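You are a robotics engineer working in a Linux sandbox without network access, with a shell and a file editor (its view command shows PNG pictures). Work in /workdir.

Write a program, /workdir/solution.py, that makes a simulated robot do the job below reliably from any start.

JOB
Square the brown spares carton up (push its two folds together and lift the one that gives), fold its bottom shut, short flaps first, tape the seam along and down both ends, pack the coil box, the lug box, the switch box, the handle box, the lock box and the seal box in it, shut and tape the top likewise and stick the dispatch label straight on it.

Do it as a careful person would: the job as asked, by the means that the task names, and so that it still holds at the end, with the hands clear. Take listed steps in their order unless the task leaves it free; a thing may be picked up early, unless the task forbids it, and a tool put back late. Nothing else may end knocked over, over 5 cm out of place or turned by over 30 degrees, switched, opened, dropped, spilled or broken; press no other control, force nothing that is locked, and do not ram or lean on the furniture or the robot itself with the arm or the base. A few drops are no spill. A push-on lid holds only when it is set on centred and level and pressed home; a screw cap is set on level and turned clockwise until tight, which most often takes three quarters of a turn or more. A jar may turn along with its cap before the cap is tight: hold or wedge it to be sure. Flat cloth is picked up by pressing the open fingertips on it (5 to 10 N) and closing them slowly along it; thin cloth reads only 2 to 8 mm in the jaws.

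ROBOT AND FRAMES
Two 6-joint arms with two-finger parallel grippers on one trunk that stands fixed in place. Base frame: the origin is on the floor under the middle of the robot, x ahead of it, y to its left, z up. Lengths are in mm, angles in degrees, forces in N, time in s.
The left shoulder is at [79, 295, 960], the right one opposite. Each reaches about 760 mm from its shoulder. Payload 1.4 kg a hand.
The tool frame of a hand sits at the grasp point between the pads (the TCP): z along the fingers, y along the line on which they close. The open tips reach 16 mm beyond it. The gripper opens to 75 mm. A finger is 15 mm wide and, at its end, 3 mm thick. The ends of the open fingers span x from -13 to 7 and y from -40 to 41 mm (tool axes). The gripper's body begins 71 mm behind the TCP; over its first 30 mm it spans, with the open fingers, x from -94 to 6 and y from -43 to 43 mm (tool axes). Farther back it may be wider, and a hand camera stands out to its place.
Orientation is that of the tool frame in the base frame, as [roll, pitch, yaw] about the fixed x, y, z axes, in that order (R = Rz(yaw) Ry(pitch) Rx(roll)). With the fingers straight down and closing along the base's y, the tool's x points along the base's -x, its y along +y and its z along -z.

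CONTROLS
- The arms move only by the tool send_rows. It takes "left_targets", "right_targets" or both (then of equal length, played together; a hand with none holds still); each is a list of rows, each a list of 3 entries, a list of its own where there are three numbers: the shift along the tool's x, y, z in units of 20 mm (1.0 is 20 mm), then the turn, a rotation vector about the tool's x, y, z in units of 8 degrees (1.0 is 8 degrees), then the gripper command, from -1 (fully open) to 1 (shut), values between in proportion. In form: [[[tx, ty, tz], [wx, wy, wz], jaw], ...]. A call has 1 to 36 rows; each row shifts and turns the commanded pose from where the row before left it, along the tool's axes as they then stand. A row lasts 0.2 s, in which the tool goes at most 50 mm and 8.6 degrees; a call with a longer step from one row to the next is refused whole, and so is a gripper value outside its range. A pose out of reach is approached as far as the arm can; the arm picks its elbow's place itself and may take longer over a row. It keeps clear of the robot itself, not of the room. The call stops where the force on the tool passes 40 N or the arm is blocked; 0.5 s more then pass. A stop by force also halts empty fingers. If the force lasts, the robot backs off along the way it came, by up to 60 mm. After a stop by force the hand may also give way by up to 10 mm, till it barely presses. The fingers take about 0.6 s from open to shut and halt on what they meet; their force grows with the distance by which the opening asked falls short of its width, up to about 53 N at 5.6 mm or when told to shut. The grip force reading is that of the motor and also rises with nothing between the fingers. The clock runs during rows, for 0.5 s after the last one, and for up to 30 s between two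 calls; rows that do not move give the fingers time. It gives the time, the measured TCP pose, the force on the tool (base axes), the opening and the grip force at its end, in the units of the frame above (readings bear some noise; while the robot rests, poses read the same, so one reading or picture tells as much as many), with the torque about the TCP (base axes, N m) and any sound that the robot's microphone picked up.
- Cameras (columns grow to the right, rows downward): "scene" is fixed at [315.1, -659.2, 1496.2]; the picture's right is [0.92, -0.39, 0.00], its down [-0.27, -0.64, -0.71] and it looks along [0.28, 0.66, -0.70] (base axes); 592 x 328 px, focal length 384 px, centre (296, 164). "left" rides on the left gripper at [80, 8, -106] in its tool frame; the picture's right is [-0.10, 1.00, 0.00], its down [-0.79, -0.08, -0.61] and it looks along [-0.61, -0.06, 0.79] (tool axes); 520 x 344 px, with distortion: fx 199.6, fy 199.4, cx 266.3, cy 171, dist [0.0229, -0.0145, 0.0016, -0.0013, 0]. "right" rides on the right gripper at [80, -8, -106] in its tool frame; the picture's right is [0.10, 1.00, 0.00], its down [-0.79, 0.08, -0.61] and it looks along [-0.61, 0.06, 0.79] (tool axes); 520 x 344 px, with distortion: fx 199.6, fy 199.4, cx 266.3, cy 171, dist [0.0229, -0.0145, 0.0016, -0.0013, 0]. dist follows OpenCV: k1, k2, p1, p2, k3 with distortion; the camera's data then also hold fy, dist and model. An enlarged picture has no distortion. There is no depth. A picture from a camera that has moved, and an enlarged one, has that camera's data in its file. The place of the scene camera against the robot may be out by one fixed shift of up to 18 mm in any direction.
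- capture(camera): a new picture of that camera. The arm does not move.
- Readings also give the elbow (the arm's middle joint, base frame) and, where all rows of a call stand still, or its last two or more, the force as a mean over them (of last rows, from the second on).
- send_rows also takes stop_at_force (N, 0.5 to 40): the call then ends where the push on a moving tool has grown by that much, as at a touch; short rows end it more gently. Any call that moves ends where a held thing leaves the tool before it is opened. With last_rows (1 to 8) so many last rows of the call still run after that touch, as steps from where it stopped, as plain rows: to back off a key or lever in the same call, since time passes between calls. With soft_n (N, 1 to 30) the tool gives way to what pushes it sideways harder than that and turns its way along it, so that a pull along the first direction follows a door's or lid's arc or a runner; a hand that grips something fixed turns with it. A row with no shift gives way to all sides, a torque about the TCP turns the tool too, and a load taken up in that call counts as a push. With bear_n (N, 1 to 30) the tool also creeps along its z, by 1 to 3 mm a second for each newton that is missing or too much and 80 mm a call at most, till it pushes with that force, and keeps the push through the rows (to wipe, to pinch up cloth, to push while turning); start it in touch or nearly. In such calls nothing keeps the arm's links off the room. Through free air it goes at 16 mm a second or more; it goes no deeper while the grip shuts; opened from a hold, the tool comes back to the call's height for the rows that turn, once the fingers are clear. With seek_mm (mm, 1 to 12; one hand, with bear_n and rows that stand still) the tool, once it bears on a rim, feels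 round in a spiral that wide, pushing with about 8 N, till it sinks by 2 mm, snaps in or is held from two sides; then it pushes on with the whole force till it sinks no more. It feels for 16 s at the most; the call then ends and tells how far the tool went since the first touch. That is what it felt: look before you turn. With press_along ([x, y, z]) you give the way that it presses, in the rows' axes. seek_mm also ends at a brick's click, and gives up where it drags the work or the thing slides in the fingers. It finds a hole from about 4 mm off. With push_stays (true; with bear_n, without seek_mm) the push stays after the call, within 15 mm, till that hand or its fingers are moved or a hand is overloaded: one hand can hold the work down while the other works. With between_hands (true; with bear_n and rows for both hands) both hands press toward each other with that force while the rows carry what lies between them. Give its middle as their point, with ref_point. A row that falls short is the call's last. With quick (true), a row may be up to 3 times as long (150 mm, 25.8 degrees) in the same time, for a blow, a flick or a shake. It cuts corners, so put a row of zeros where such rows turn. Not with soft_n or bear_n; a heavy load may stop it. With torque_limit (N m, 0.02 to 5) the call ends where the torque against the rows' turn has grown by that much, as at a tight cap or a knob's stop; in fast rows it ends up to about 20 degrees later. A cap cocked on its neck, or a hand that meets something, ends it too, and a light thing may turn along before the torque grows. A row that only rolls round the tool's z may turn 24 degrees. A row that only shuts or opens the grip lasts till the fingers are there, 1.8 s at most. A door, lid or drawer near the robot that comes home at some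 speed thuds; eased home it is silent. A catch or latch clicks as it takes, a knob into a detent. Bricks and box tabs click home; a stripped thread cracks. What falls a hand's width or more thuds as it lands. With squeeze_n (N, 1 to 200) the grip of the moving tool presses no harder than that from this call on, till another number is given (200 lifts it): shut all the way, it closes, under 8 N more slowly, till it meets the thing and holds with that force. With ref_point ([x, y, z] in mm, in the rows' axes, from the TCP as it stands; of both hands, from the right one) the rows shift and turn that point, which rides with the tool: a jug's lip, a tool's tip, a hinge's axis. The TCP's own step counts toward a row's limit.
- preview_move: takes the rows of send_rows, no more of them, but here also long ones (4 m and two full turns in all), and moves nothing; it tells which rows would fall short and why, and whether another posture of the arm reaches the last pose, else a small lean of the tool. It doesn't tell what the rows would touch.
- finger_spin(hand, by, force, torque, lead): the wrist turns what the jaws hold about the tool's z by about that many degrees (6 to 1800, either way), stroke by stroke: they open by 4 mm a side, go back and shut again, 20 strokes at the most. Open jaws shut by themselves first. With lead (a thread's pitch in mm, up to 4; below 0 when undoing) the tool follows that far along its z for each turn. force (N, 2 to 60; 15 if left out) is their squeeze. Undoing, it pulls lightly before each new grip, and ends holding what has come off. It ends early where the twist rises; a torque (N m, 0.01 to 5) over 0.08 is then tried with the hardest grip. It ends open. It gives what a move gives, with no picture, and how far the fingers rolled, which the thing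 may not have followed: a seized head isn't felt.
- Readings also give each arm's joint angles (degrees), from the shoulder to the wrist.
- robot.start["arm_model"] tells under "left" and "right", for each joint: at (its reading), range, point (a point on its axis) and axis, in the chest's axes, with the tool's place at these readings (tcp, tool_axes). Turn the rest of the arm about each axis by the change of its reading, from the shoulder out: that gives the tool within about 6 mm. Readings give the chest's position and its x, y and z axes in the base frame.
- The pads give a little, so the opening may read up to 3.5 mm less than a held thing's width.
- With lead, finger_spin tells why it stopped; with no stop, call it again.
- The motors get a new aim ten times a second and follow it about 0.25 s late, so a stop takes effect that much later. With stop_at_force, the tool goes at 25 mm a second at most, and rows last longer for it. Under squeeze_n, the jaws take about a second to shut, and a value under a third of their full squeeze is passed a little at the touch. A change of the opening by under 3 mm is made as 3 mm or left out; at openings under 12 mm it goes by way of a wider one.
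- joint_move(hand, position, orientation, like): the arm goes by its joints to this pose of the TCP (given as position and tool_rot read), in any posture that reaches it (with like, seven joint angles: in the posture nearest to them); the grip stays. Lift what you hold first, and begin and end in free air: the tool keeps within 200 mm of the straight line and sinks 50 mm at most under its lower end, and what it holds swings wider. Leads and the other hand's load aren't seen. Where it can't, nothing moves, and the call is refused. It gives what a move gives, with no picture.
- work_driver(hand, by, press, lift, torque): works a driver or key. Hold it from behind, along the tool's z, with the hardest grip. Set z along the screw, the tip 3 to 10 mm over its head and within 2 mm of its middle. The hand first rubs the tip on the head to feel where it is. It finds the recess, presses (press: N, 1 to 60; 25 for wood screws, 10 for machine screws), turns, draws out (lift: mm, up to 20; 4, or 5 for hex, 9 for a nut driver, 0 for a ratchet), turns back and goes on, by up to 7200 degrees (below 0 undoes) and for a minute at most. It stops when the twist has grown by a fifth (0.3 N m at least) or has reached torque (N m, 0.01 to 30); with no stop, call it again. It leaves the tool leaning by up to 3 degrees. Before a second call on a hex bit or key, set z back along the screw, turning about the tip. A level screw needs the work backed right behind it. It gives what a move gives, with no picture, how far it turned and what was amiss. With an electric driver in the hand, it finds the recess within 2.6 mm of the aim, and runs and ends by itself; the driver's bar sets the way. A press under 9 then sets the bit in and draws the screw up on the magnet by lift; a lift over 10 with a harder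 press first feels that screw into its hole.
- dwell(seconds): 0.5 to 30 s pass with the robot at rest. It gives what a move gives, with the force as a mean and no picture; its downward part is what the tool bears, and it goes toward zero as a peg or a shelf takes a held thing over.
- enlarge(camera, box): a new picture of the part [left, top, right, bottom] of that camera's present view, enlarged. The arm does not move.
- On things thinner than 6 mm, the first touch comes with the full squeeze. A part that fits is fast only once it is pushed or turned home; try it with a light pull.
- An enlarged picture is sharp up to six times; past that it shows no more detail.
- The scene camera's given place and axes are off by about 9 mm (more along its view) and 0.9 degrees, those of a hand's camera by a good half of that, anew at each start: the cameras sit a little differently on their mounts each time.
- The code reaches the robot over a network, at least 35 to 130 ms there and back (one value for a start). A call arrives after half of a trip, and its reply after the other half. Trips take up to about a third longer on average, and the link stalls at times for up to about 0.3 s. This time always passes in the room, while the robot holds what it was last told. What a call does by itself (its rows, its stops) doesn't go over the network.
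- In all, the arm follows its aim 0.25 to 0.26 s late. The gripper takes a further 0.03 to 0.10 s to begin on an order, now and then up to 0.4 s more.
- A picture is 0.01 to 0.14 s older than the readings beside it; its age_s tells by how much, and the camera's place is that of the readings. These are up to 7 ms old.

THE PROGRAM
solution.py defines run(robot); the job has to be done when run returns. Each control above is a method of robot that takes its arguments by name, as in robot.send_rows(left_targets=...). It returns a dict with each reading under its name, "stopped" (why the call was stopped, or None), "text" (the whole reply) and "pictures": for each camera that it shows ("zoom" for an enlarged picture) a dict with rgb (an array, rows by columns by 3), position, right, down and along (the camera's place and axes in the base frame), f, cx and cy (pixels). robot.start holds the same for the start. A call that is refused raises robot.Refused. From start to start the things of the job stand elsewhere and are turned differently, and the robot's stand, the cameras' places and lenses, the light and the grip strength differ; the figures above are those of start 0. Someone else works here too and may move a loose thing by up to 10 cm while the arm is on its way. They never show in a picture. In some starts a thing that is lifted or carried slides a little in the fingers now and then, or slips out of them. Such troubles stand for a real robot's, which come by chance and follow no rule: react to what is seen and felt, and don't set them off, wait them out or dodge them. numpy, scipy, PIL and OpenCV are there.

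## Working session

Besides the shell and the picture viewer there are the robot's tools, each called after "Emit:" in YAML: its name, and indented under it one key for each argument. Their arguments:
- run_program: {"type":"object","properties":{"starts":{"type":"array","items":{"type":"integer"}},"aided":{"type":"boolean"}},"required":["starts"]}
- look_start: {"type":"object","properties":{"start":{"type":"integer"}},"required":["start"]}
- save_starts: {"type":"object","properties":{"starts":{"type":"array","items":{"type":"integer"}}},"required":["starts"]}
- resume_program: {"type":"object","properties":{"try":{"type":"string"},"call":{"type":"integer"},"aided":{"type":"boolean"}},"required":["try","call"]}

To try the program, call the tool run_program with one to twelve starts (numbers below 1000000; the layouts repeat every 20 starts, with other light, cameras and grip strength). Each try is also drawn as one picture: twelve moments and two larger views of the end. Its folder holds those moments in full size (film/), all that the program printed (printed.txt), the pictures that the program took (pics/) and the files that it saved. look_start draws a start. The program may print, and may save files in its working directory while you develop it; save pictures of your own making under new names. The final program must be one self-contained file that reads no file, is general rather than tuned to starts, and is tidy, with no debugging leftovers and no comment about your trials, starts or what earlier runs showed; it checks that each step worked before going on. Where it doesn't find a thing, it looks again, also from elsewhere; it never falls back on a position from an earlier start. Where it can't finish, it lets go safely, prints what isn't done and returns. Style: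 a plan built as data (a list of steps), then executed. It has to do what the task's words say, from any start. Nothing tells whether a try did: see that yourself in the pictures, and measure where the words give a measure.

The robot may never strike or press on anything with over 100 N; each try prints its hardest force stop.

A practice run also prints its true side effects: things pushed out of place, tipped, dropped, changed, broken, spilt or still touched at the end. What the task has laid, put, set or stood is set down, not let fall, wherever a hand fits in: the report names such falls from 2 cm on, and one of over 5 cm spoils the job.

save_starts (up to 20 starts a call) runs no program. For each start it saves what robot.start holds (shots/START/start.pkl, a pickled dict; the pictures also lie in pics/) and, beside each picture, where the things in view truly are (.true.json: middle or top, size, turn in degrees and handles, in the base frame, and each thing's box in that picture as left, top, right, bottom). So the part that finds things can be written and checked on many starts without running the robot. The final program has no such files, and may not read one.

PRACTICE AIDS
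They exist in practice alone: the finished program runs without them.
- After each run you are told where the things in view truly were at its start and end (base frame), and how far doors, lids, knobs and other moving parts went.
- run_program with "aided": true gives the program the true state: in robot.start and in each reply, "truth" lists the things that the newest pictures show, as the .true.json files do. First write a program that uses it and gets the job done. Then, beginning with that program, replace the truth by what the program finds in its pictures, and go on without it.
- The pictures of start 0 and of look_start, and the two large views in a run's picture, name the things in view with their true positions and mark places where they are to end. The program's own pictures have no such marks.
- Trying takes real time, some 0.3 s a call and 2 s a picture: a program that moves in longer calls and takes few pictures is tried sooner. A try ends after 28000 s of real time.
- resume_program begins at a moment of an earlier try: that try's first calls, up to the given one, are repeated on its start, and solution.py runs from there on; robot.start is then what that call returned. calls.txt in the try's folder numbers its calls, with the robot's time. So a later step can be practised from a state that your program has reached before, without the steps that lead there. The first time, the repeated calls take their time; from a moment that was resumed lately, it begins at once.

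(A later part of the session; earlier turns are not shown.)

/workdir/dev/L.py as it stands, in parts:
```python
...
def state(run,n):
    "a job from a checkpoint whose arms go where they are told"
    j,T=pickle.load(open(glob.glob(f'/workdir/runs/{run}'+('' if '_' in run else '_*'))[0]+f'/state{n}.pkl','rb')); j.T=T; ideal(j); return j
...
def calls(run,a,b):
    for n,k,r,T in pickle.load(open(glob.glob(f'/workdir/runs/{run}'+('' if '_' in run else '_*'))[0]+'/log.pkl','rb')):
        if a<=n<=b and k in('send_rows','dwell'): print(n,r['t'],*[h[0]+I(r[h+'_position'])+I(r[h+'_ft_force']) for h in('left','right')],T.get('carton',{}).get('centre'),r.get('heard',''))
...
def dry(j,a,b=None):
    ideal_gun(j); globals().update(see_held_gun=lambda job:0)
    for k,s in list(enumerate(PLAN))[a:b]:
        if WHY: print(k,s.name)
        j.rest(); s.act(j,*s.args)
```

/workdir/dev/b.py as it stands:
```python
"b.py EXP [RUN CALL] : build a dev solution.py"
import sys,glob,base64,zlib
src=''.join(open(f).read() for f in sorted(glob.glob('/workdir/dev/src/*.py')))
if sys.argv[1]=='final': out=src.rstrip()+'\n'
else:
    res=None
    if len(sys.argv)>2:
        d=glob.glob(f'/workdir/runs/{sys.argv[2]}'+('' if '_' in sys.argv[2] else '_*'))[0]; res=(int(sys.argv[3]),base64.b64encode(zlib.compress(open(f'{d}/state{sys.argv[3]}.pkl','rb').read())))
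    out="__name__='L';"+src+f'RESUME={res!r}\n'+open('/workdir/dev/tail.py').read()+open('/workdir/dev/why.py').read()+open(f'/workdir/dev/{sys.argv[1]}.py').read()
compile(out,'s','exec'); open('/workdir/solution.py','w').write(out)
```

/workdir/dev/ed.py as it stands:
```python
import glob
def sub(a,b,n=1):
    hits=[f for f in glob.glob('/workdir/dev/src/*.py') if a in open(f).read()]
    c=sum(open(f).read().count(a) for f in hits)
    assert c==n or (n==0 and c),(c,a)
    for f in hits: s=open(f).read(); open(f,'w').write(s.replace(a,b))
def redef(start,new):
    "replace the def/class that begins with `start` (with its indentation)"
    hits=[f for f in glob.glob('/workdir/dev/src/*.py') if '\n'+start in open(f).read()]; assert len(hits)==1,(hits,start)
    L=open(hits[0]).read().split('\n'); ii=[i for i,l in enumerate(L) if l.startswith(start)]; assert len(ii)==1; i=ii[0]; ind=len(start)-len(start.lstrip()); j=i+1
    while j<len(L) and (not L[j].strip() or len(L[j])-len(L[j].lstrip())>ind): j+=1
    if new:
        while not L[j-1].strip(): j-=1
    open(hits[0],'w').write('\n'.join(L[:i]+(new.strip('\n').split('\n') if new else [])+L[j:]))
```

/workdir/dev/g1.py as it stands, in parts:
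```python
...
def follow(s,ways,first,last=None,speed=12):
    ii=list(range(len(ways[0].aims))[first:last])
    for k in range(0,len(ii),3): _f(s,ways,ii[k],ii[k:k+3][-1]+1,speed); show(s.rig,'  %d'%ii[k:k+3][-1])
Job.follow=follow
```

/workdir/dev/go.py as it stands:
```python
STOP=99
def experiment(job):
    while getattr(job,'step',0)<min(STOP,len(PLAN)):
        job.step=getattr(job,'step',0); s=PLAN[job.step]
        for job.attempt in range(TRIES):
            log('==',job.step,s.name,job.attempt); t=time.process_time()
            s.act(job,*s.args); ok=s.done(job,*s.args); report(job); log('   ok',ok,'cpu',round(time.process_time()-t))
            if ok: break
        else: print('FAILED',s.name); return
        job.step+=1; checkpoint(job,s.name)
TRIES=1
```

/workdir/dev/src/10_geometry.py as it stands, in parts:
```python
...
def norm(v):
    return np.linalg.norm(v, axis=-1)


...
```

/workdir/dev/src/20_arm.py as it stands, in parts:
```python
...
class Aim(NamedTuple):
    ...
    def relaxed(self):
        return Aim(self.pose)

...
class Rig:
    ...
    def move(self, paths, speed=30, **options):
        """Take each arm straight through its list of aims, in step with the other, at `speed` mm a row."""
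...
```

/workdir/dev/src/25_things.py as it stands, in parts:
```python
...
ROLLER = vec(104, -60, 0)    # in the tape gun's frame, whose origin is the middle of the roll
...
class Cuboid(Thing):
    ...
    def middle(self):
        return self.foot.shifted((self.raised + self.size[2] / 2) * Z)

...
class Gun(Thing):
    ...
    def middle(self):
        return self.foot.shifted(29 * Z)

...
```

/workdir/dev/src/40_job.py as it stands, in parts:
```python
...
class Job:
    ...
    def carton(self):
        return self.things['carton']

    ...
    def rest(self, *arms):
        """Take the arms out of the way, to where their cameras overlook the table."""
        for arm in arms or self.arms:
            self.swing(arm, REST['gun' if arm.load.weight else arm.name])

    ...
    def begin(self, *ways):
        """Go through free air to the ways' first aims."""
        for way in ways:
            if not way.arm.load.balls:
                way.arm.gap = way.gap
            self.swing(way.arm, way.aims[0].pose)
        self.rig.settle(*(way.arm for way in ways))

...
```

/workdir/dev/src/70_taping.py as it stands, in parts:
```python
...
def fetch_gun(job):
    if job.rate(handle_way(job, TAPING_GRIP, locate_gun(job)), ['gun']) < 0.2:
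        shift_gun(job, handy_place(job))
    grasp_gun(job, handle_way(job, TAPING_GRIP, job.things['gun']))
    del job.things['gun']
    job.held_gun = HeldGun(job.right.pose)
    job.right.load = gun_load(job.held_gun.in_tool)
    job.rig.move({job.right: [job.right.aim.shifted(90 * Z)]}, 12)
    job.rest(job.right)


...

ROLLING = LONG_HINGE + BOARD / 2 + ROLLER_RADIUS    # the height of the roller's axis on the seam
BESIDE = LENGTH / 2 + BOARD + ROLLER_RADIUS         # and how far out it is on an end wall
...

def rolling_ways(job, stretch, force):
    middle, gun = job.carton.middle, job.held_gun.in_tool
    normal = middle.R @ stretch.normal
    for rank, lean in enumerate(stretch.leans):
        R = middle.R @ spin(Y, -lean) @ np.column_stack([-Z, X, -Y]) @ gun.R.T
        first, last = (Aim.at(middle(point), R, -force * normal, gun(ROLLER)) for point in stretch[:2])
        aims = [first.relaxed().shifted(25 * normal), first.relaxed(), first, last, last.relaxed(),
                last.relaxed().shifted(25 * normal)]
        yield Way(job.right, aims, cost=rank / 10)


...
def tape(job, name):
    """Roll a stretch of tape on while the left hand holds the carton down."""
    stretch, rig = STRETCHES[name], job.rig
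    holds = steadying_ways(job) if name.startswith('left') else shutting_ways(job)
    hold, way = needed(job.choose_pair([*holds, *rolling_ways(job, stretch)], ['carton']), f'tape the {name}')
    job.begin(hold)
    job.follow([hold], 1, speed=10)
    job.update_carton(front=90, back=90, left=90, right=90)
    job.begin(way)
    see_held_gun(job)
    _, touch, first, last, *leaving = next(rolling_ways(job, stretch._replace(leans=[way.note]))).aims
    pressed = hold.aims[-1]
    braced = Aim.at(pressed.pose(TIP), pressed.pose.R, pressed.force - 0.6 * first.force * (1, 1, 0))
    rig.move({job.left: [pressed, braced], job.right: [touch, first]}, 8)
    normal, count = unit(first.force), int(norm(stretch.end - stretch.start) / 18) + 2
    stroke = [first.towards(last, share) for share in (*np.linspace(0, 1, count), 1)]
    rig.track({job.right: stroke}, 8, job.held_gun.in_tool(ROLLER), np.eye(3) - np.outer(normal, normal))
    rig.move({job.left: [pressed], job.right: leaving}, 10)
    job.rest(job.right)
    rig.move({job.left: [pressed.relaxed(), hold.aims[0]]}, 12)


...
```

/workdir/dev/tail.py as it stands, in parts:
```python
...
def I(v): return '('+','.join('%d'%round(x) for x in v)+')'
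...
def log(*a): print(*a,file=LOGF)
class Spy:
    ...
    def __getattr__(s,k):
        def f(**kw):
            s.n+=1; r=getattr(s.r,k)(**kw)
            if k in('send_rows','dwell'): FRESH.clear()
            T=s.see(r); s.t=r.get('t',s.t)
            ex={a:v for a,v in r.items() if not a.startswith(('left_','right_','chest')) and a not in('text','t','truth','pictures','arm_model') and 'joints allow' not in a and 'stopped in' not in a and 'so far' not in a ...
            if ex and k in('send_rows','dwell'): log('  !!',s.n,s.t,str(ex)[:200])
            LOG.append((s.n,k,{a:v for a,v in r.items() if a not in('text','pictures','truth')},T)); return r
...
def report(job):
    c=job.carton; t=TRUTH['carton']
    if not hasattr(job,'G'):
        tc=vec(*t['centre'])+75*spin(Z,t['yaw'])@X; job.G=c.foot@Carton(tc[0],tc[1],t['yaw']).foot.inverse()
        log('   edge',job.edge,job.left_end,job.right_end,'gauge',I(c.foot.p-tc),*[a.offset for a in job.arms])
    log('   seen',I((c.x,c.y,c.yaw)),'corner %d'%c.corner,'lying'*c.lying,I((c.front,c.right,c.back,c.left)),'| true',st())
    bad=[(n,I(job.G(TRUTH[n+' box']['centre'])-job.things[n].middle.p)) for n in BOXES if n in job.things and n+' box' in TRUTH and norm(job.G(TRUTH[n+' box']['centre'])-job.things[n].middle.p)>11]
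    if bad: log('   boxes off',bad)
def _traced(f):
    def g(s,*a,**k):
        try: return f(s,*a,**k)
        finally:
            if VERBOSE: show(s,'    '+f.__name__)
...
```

```bash
cd /workdir/dev; cat > x_.py <<'EOF'
from ed import *
sub("def rolling_ways(job, stretch, force):","def rolling_ways(job, stretch):")
sub("-force * normal, gun(ROLLER))","-ROLLING_FORCE * normal, gun(ROLLER))")
sub("cost=rank / 10)","cost=rank / 10, note=lean)")
sub("ROLLING = LONG","ROLLING_FORCE = 7\nROLLING = LONG")
EOF
python3 x_.py; python3 -c "
from L import *
j=state('047',194); dry(j,9)"
```

```text
9 fetch the tape gun
10 tape the right half of the bottom
   way l  cost0.38 margin(43,51,56,60,60,60) q4 =99 table=215 own(81,49,33,17,17,17) sep=252
   way r  cost0.00 margin(34,34,34,44,44,44) q5 =99 table=299 own(150,130,130,122,122,142) sep=356
11 tape the left half of the bottom
   way l  cost0.31 margin(35,35,35,35,35,35) q5 =99 table=149 own(67,27,27,27,27,27) sep=368
   way r  cost0.10 margin(52,52,52,53,53,60) q5 =99 table=300 own(160,136,136,136,136,160) sep=211
12 tape the right end of the bottom
   way l  cost0.38 margin(43,51,60,60,60,60) q4 =99 table=215 own(118,83,43,43,43,43) sep=252
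   way r  cost0.00 margin(25,26,26,26,26,25) q5 =99 table=215 own(118,98,98,128,128,145) sep=449
13 tape the left end of the bottom
   way l  cost0.25 margin(53,60,60,60,60,60) q3 =99 table=180 own(55,26,26,26,26,26) sep=332
   way r  cost0.00 margin(31,34,34,34,34,31) q5 =99 table=248 own(157,138,138,115,115,137) sep=61Traceback (most recent call last):
  File "<string>", line 3, in <module>
    j=state('047',194); dry(j,9)
                        ~~~^^^^^
  File "/workdir/dev/L.py", line 40, in dry
    j.rest(); s.act(j,*s.args)
              ~~~~~^^^^^^^^^^^
  File "src", line 1845, in tape
  File "src", line 1165, in begin
  File "src", line 1099, in swing
  File "src", line 454, in swing
  File "src", line 443, in route
L.Trouble: no free way for the right arm
```

```bash
cd /workdir/dev; cat > x_.py <<'EOF'
from ed import *
sub("    job.begin(hold)\n","    job.begin(*[way] * (job.carton.front == 90), hold)\n")
sub("""    job.rest(job.right)
    rig.move({job.left: [pressed.relaxed()""","""    rig.move({job.left: [pressed.relaxed()""")
EOF
python3 x_.py; python3 -c "
from L import *
j=state('047',194); dry(j,9)" 2>&1 | tail -n +14
```

```text
14 lay the tape gun down
   way r  cost0.19 margin(14,14,14) q6 =99 table=48 own(30,30,30) sep=485
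15 turn the carton back
   way l  cost0.00 margin(25,25,25,25,37,49,55,42,21,24,24,24) q4 =99 table=147 own(46,16,16,16,16,16,16,16,16,16,16,46) sep=224
   way r  cost0.08 margin(10,19,19,17,30,42,46,49,52,50,50,50) q4 =99 table=142 own(36,6,6,6,6,6,6,6,6,6,6,36) sep=417
16 lay it down
   way l  cost0.00 margin(32,34,34,37,54,68,65,49,29,36,36,36) q4 lug=83 table=62 own(50,20,20,20,20,20,20,20,20,20,20,50) sep=308
   way r  cost0.00 margin(23,20,20,20,33,41,45,36,20,27,27,23) q3 =99 table=45 own(43,13,13,13,13,13,13,13,13,13,13,42) sep=441
17 stand it on its bottom
   way l  cost0.00 margin(31,33,33,36,55,69,62,49,23,26,26,29) q3 lug=50 table=29 own(47,17,17,17,17,17,17,17,17,17,17,47) sep=332
   way r  cost0.00 margin(26,22,22,23,34,43,46,37,18,23,23,18) q4 gun=76 table=10 own(47,17,17,17,17,17,17,17,17,17,17,47) sep=442
```

```bash
cd /workdir/dev; python3 - <<'EOF'
s=open('b.py').read()
s=s.replace("src=''.join","extra=''.join(a+'\\n' for a in sys.argv if '=' in a); sys.argv=[a for a in sys.argv if '=' not in a]\nsrc=''.join").replace(".py').read()\ncompile",".py').read()+extra\ncompile")
open('b.py','w').write(s)
s=open('go.py').read()
s=s.replace("def experiment(job):\n","FROM=None\ndef experiment(job):\n    if FROM is not None: job.step=FROM\n")
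open('go.py','w').write(s)
s=open('tail.py').read()
s=s.replace("    if bad: log('   boxes off',bad)\n","""    if bad: log('   boxes off',bad)
    if 'gun' in job.things and 'blue tape gun' in FRESH:
        t=FRESH['blue tape gun']; g=job.things['gun']; e=job.G(t['centre'])-g.middle((-37.5,-9.5,0))
        if norm(e)>7 or abs(g.yaw-t['yaw'])>3: log('   gun off',I(e),g.yaw,t['yaw'])
""")
s=s.replace("if ex and k in","if ex and ex.get('heard')!='rip' and k in")
open('tail.py','w').write(s)
EOF
python3 b.py go 047 194 FROM=9
```

```text
(no output)
```

Emit:
resume_program:
  try: "047_start0"
  call: 194
  aided: true

```text
start 0: the program ran to its end; ended at 685 s after 186 calls; force stops 0; side effects: none; picture: runs/049_start0/film.png
truly, at the start (base frame, mm): brown spares carton middle [493.0, -65.0, 742.0], turned -75.0 degrees; coil box middle [620.0, 199.0, 759.0], turned -93.0 degrees; brown spares carton inside top [450.0, -76.0, 818.0], turned -75.0 degrees; lug box middle [615.0, 103.0, 757.0], turned 108.0 degrees; switch box middle [524.0, 132.0, 755.0], turned -177.0 degrees; handle box middle [436.0, 208.0, 754.0], turned -80.0 degrees; lock box middle [573.0, 320.0, 753.0], turned -13.0 degrees; seal box middle [492.0, 302.0, 752.0], turned -3.0 degrees; dispatch label middle [725.0, 154.0, 815.0], turned -79.0 degrees; brown spares carton front bottom flap middle [407.0, -88.0, 742.0], turned to 0.0 degrees (shut 90.0, open 0.0); brown spares carton left bottom flap middle [402.0, -53.0, 748.0], turned to 0.0 degrees (shut 90.0, open 0.0); brown spares carton back bottom flap middle [445.0, -233.0, 751.0], turned to 0.0 degrees (shut 90.0, open 0.0); brown spares carton left wall middle [484.0, -31.0, 748.0], turned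 to 2.0 degrees (shut 90.0, open 0.0); brown spares carton back wall middle [531.0, -210.0, 751.0], turned to 178.0 degrees (shut 90.0, open 0.0); brown spares carton left top flap middle [567.0, -10.0, 748.0], turned to 0.0 degrees (shut 90.0, open 0.0); brown spares carton front top flap middle [579.0, -43.0, 742.0], turned to 0.0 degrees (shut 90.0, open 0.0)
truly, at the end (base frame, mm): brown spares carton middle [606.0, -150.0, 792.0], turned -90.0 degrees; coil box middle [620.0, 199.0, 759.0], turned -93.0 degrees; lug box middle [615.0, 103.0, 757.0], turned 108.0 degrees; switch box middle [400.0, 278.0, 755.0], turned 73.0 degrees; handle box middle [436.0, 208.0, 754.0], turned -80.0 degrees; lock box middle [573.0, 320.0, 753.0], turned -13.0 degrees; seal box middle [492.0, 302.0, 752.0], turned -3.0 degrees; dispatch label middle [725.0, 154.0, 815.0], turned -79.0 degrees; brown spares carton back top flap middle [453.0, -147.0, 881.0], turned to 1.1 degrees (shut 90.0, open 0.0); brown spares carton right top flap middle [528.0, -260.0, 877.0], turned to -0.0 degrees (shut 90.0, open 0.0); brown spares carton left top flap middle [529.0, -36.0, 877.0], turned to 0.0 degrees (shut 90.0, open 0.0); brown spares carton back wall middle [452.0, -147.0, 792.0], turned to 89.4 degrees (shut 90.0, open 0.0); brown spares carton right wall middle [528.0, -260.0, 792.0], turned to 90.6 degrees (shut 90.0, open 0.0); brown spares carton left wall middle [529.0, -36.0, 792.0], turned to 90.6 degrees (shut 90.0, open 0.0)
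truly, parts that move: brown spares carton front bottom flap turns from 90 (shut) to 0 (open) degrees: 0 at the start, -0.6 to 90.3 on the way, 90.2 at the end; brown spares carton left bottom flap turns from 90 (shut) to 0 (open) degrees: 0 at the start, 0 to 90 on the way, 90 at the end; brown spares carton back bottom flap turns from 90 (shut) to 0 (open) degrees: 0 at the start, 0 to 90.3 on the way, 90.3 at the end; brown spares carton left wall turns from 90 (shut) to 0 (open) degrees: 2 at the start, 2 to 92.1 on the way, 90.6 at the end; brown spares carton back wall turns from 90 (shut) to 0 (open) degrees: 178 at the start, 87.9 to 178 on the way, 89.4 at the end; brown spares carton left top flap turns from 90 (shut) to 0 (open) degrees: 0 at the start, 0 to 0 on the way, 0 at the end; brown spares carton front top flap turns from 90 (shut) to 0 (open) degrees: 0 at the start, 0 to 1.1 on the way, 0.5 at the end; brown spares carton right bottom flap turns from 90 (shut) to 0 (open) degrees: 86 at the start, 86 to 90 on the way, 90 at the end
```

```bash
cd /workdir; N=90 W=170 dev/lg
```

```text
# /workdir/runs/049_start0
== 9 fetch the tape gun 0
   seen (430,-124,-44) corner 94  (54,86,55,126) | true bb=53 fb=53 lb=88 lw=91 rb=88 c(387,-183,866) -44 90
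   ok True cpu 1
CHECKPOINT 225 fetch the tape gun t 413.0
== 10 tape the right half of the bottom 0
  !! 247 454.5 {'heard': 'snap'}
   tint (38,41,41,42,43,42,40,37,38,39,37) (56,57,58,59,61,59,61,62,62,63,65)
   seen (430,-127,-44) corner 92  (90,90,90,90) | true bb=90 fb=90 lb=90 lw=90 rb=90 c(385,-185,866) -44 90
   ok True cpu 1
CHECKPOINT 252 tape the right half of the bottom t 456.0
== 11 tape the left half of the bottom 0
  !! 274 499.8 {'heard': 'snap'}
   tint (35,33,31,31,30,29,27,27,26,23,25) (61,61,62,62,63,65,63,64,64,63,66)
   seen (430,-127,-44) corner 92  (90,90,90,90) | true bb=90 fb=90 lb=90 lw=90 rb=90 c(386,-184,866) -44 90
   ok True cpu 1
CHECKPOINT 279 tape the left half of the bottom t 501.2
== 12 tape the right end of the bottom 0
  !! 297 536.8 {'heard': 'snap'}
   tint (76,85,88,87,87,87,88,86,86,88,89)
   seen (430,-127,-44) corner 92  (90,90,90,90) | true bb=90 fb=90 lb=90 lw=90 rb=90 c(386,-184,866) -44 90
   ok True cpu 1
CHECKPOINT 302 tape the right end of the bottom t 538.2
== 13 tape the left end of the bottom 0
  !! 320 580.4 {'heard': 'snap'}
   tint (102,106,103,101,108,102,105,106,109,113,102)
   seen (431,-126,-44) corner 92  (90,90,90,90) | true bb=90 fb=90 lb=90 lw=90 rb=90 c(387,-183,866) -44 90
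   ok True cpu 1
CHECKPOINT 325 tape the left end of the bottom t 581.8
== 14 lay the tape gun down 0
   seen (431,-126,-44) corner 92  (90,90,90,90) | true fb=90 lb=90 lw=90 rb=90 c(387,-183,866) -44 90
   ok True cpu 0
CHECKPOINT 344 lay the tape gun down t 610.3
== 15 turn the carton back 0
   seen (448,-142,-89) corner 92  (90,90,90,90) | true bb=90 fb=90 lb=90 lw=90 rb=90 c(379,-148,866) -89 90
   ok True cpu 1
CHECKPOINT 354 turn the carton back t 633.8
== 16 lay it down 0
   seen (454,-145,-90) corner 90 lying (0,0,0,0) | true bt=1 fb=90 lw=90 rb=90 c(462,-147,895) -90 180
   ok True cpu 1
CHECKPOINT 367 lay it down t 659.5
== 17 stand it on its bottom 0
   seen (520,-148,-90) corner 90  (0,0,0,0) | true bt=1 lw=90 c(606,-150,792) -90 90
   ok True cpu 1
CHECKPOINT 380 stand it on its bottom t 685.5
```

```bash
cd /workdir/dev; python3 -c "
from L import *
calls('049',368,378)"; python3 b.py g1 049 367; python3 - <<'EOF'
s=open('/workdir/solution.py').read().replace("len(ii),3)","len(ii),1)").replace("k:k+3","k:k+1")+"WHY=1\n"; open('/workdir/solution.py','w').write(s)
EOF
```

```text
368 662.6 l(453,11,826)(0,0,1) r(231,-296,1105)(0,0,0) [462.0, -147.0, 895.0] 
369 665.8 l(453,11,826)(0,0,1) r(436,-306,839)(0,0,1) [462.0, -147.0, 895.0] 
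370 666.6 l(450,10,823)(-1,0,1) r(435,-303,834)(0,0,1) [462.0, -147.0, 895.0] 
371 667.4 l(451,10,823)(0,0,-1) r(439,-302,836)(0,0,0) [462.0, -147.0, 895.0] 
372 668.1 l(451,10,823)(0,0,0) r(441,-304,837)(0,0,1) [462.0, -147.0, 895.0] 
373 676.0 l(455,-27,831)(2,4,1) r(457,-273,826)(-1,-5,3) [506.0, -150.0, 893.0] 
374 678.2 l(452,6,803)(2,0,1) r(454,-299,803)(-1,0,0) [606.0, -150.0, 792.0] 
375 681.0 l(293,209,1084)(0,-1,0) r(454,-299,803)(0,0,1) [606.0, -150.0, 792.0] 
376 684.0 l(293,210,1084)(1,0,0) r(234,-298,1106)(0,0,1) [606.0, -150.0, 792.0] 
```

Emit:
resume_program:
  try: "049_start0"
  call: 367
  aided: true

```text
start 0: the program ran to its end; ended at 690 s after 21 calls; force stops 0; side effects: none; picture: runs/050_start0/film.png
truly, at the start (base frame, mm): brown spares carton middle [493.0, -65.0, 742.0], turned -75.0 degrees; coil box middle [620.0, 199.0, 759.0], turned -93.0 degrees; brown spares carton inside top [450.0, -76.0, 818.0], turned -75.0 degrees; lug box middle [615.0, 103.0, 757.0], turned 108.0 degrees; switch box middle [524.0, 132.0, 755.0], turned -177.0 degrees; handle box middle [436.0, 208.0, 754.0], turned -80.0 degrees; lock box middle [573.0, 320.0, 753.0], turned -13.0 degrees; seal box middle [492.0, 302.0, 752.0], turned -3.0 degrees; dispatch label middle [725.0, 154.0, 815.0], turned -79.0 degrees; brown spares carton front bottom flap middle [407.0, -88.0, 742.0], turned to 0.0 degrees (shut 90.0, open 0.0); brown spares carton left bottom flap middle [402.0, -53.0, 748.0], turned to 0.0 degrees (shut 90.0, open 0.0); brown spares carton back bottom flap middle [445.0, -233.0, 751.0], turned to 0.0 degrees (shut 90.0, open 0.0); brown spares carton left wall middle [484.0, -31.0, 748.0], turned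 to 2.0 degrees (shut 90.0, open 0.0); brown spares carton back wall middle [531.0, -210.0, 751.0], turned to 178.0 degrees (shut 90.0, open 0.0); brown spares carton left top flap middle [567.0, -10.0, 748.0], turned to 0.0 degrees (shut 90.0, open 0.0); brown spares carton front top flap middle [579.0, -43.0, 742.0], turned to 0.0 degrees (shut 90.0, open 0.0)
truly, at the end (base frame, mm): brown spares carton middle [536.0, -145.0, 792.0], turned -90.0 degrees; coil box middle [620.0, 199.0, 759.0], turned -93.0 degrees; lug box middle [615.0, 103.0, 757.0], turned 108.0 degrees; switch box middle [400.0, 278.0, 755.0], turned 73.0 degrees; handle box middle [436.0, 208.0, 754.0], turned -80.0 degrees; lock box middle [573.0, 320.0, 753.0], turned -13.0 degrees; seal box middle [492.0, 302.0, 752.0], turned -3.0 degrees; dispatch label middle [725.0, 154.0, 815.0], turned -79.0 degrees; brown spares carton back top flap middle [383.0, -144.0, 881.0], turned to 1.0 degrees (shut 90.0, open 0.0); brown spares carton right top flap middle [460.0, -256.0, 877.0], turned to -0.0 degrees (shut 90.0, open 0.0); brown spares carton left top flap middle [458.0, -33.0, 877.0], turned to 0.0 degrees (shut 90.0, open 0.0); brown spares carton back wall middle [382.0, -144.0, 792.0], turned to 89.4 degrees (shut 90.0, open 0.0); brown spares carton right wall middle [460.0, -256.0, 792.0], turned to 90.6 degrees (shut 90.0, open 0.0); brown spares carton front top flap middle [535.0, -145.0, 881.0], turned to 0.9 degrees (shut 90.0, open 0.0); brown spares carton left wall middle [458.0, -32.0, 792.0], turned to 90.6 degrees (shut 90.0, open 0.0); brown spares carton right bottom flap middle [460.0, -218.0, 746.0], turned to 89.9 degrees (shut 90.0, open 0.0)
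truly, parts that move: brown spares carton front bottom flap turns from 90 (shut) to 0 (open) degrees: 0 at the start, 0 to 90.3 on the way, 90.2 at the end; brown spares carton left bottom flap turns from 90 (shut) to 0 (open) degrees: 0 at the start, 0 to 90 on the way, 89.9 at the end; brown spares carton back bottom flap turns from 90 (shut) to 0 (open) degrees: 0 at the start, 0 to 90.3 on the way, 90.2 at the end; brown spares carton left wall turns from 90 (shut) to 0 (open) degrees: 2 at the start, 2 to 91 on the way, 90.6 at the end; brown spares carton back wall turns from 90 (shut) to 0 (open) degrees: 178 at the start, 89 to 178 on the way, 89.4 at the end; brown spares carton left top flap turns from 90 (shut) to 0 (open) degrees: 0 at the start, 0 to 0 on the way, 0 at the end; brown spares carton front top flap turns from 90 (shut) to 0 (open) degrees: 0 at the start, 0 to 0.9 on the way, 0.9 at the end; brown spares carton right bottom flap turns from 90 (shut) to 0 (open) degrees: 88 at the start, 88 to 90 on the way, 89.9 at the end
```

```bash
cd /workdir; N=90 W=170 dev/lg
```

```text
# /workdir/runs/050_start0
== 17 stand it on its bottom 0
   way l  cost0.00 margin(32,34,34,37,56,69,62,48,23,26,26,29) q3 lug=50 table=28 own(47,17,17,17,17,17,17,17,17,17,17,47) sep=334
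   way r  cost0.00 margin(26,22,22,23,34,43,46,37,18,23,23,18) q4 gun=75 table=10 own(47,17,17,17,17,17,17,17,17,17,17,47) sep=444
  1 #372 l(442,-21,821) e(-1,-2,1) F(0,0,0) g0 r(446,-270,819) e(4,1,0) F(0,0,0) g0 bb=90 fb=90 lb=90 lw=90 rb=90 c(463,-145,895) -90 180
  2 #373 l(441,-22,821) e(-2,-3,0) F(0,5,0) g0 r(446,-269,819) e(4,2,0) F(0,-5,0) g0 bb=90 fb=90 lb=90 lw=90 rb=90 c(462,-145,895) -90 180
  3 #374 l(440,-21,829) e(-4,-2,-7) F(0,4,-1) g0 r(444,-267,829) e(2,3,-6) F(1,-4,-2) g0 bb=90 fb=90 lb=90 lw=90 rb=90 c(461,-144,903) -90 179
  4 #375 l(438,-20,840) e(-5,-1,-10) F(0,3,-2) g0 r(441,-267,844) e(-1,4,-5) F(0,-4,-2) g0 bb=90 fb=90 lb=90 lw=90 rb=90 c(477,-142,910) -91 165
  5 #376 l(439,-21,852) e(-5,-2,-4) F(-2,4,-1) g0 r(443,-268,852) e(1,3,-3) F(-1,-4,-1) g0 bb=90 fb=90 lb=90 lw=90 rb=90 c(493,-144,912) -91 152
  6 #377 l(441,-21,851) e(-4,-2,-4) F(-2,4,1) g0 r(446,-268,852) e(2,3,-2) F(-1,-3,0) g0 bb=90 fb=90 lb=90 lw=90 rb=90 c(509,-144,898) -90 137
  7 #378 l(444,-22,844) e(-3,-3,-4) F(-1,4,0) g0 r(448,-268,843) e(3,3,-4) F(-2,-3,0) g0 bb=90 fb=90 lb=90 lw=90 rb=90 c(522,-144,874) -90 123
  8 #379 l(446,-22,830) e(-3,-3,-4) F(-3,5,0) g0 r(451,-268,828) e(3,3,-6) F(-2,-4,-1) g0 bb=90 fb=90 lb=89 lw=90 rb=89 c(529,-144,841) -89 108
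  9 #380 l(450,-22,807) e(1,-3,3) F(-1,4,0) g0 r(452,-268,798) e(4,3,-5) F(-1,-3,0) g0 bb=90 fb=90 lb=89 lw=90 rb=89 c(536,-145,792) -90 90
  10 #381 l(448,-20,799) e(-1,-1,-4) F(0,0,0) g0 r(451,-268,798) e(4,2,-5) F(-1,-1,0) g0 bb=90 fb=90 lb=89 lw=90 rb=89 c(536,-145,792) -90 90
  11 #382 l(447,8,797) e(-2,-3,-7) F(3,-2,-1) g0 r(450,-295,800) e(3,5,-3) F(-2,1,0) g0 bb=90 fb=90 lb=89 lw=90 rb=89 c(536,-145,792) -90 90
   seen (452,-142,-89) corner 89  (0,0,0,0) | true bt=1 lw=90 rb=89 c(536,-145,792) -90 90
   ok True cpu 1
CHECKPOINT 388 stand it on its bottom t 690.0
```

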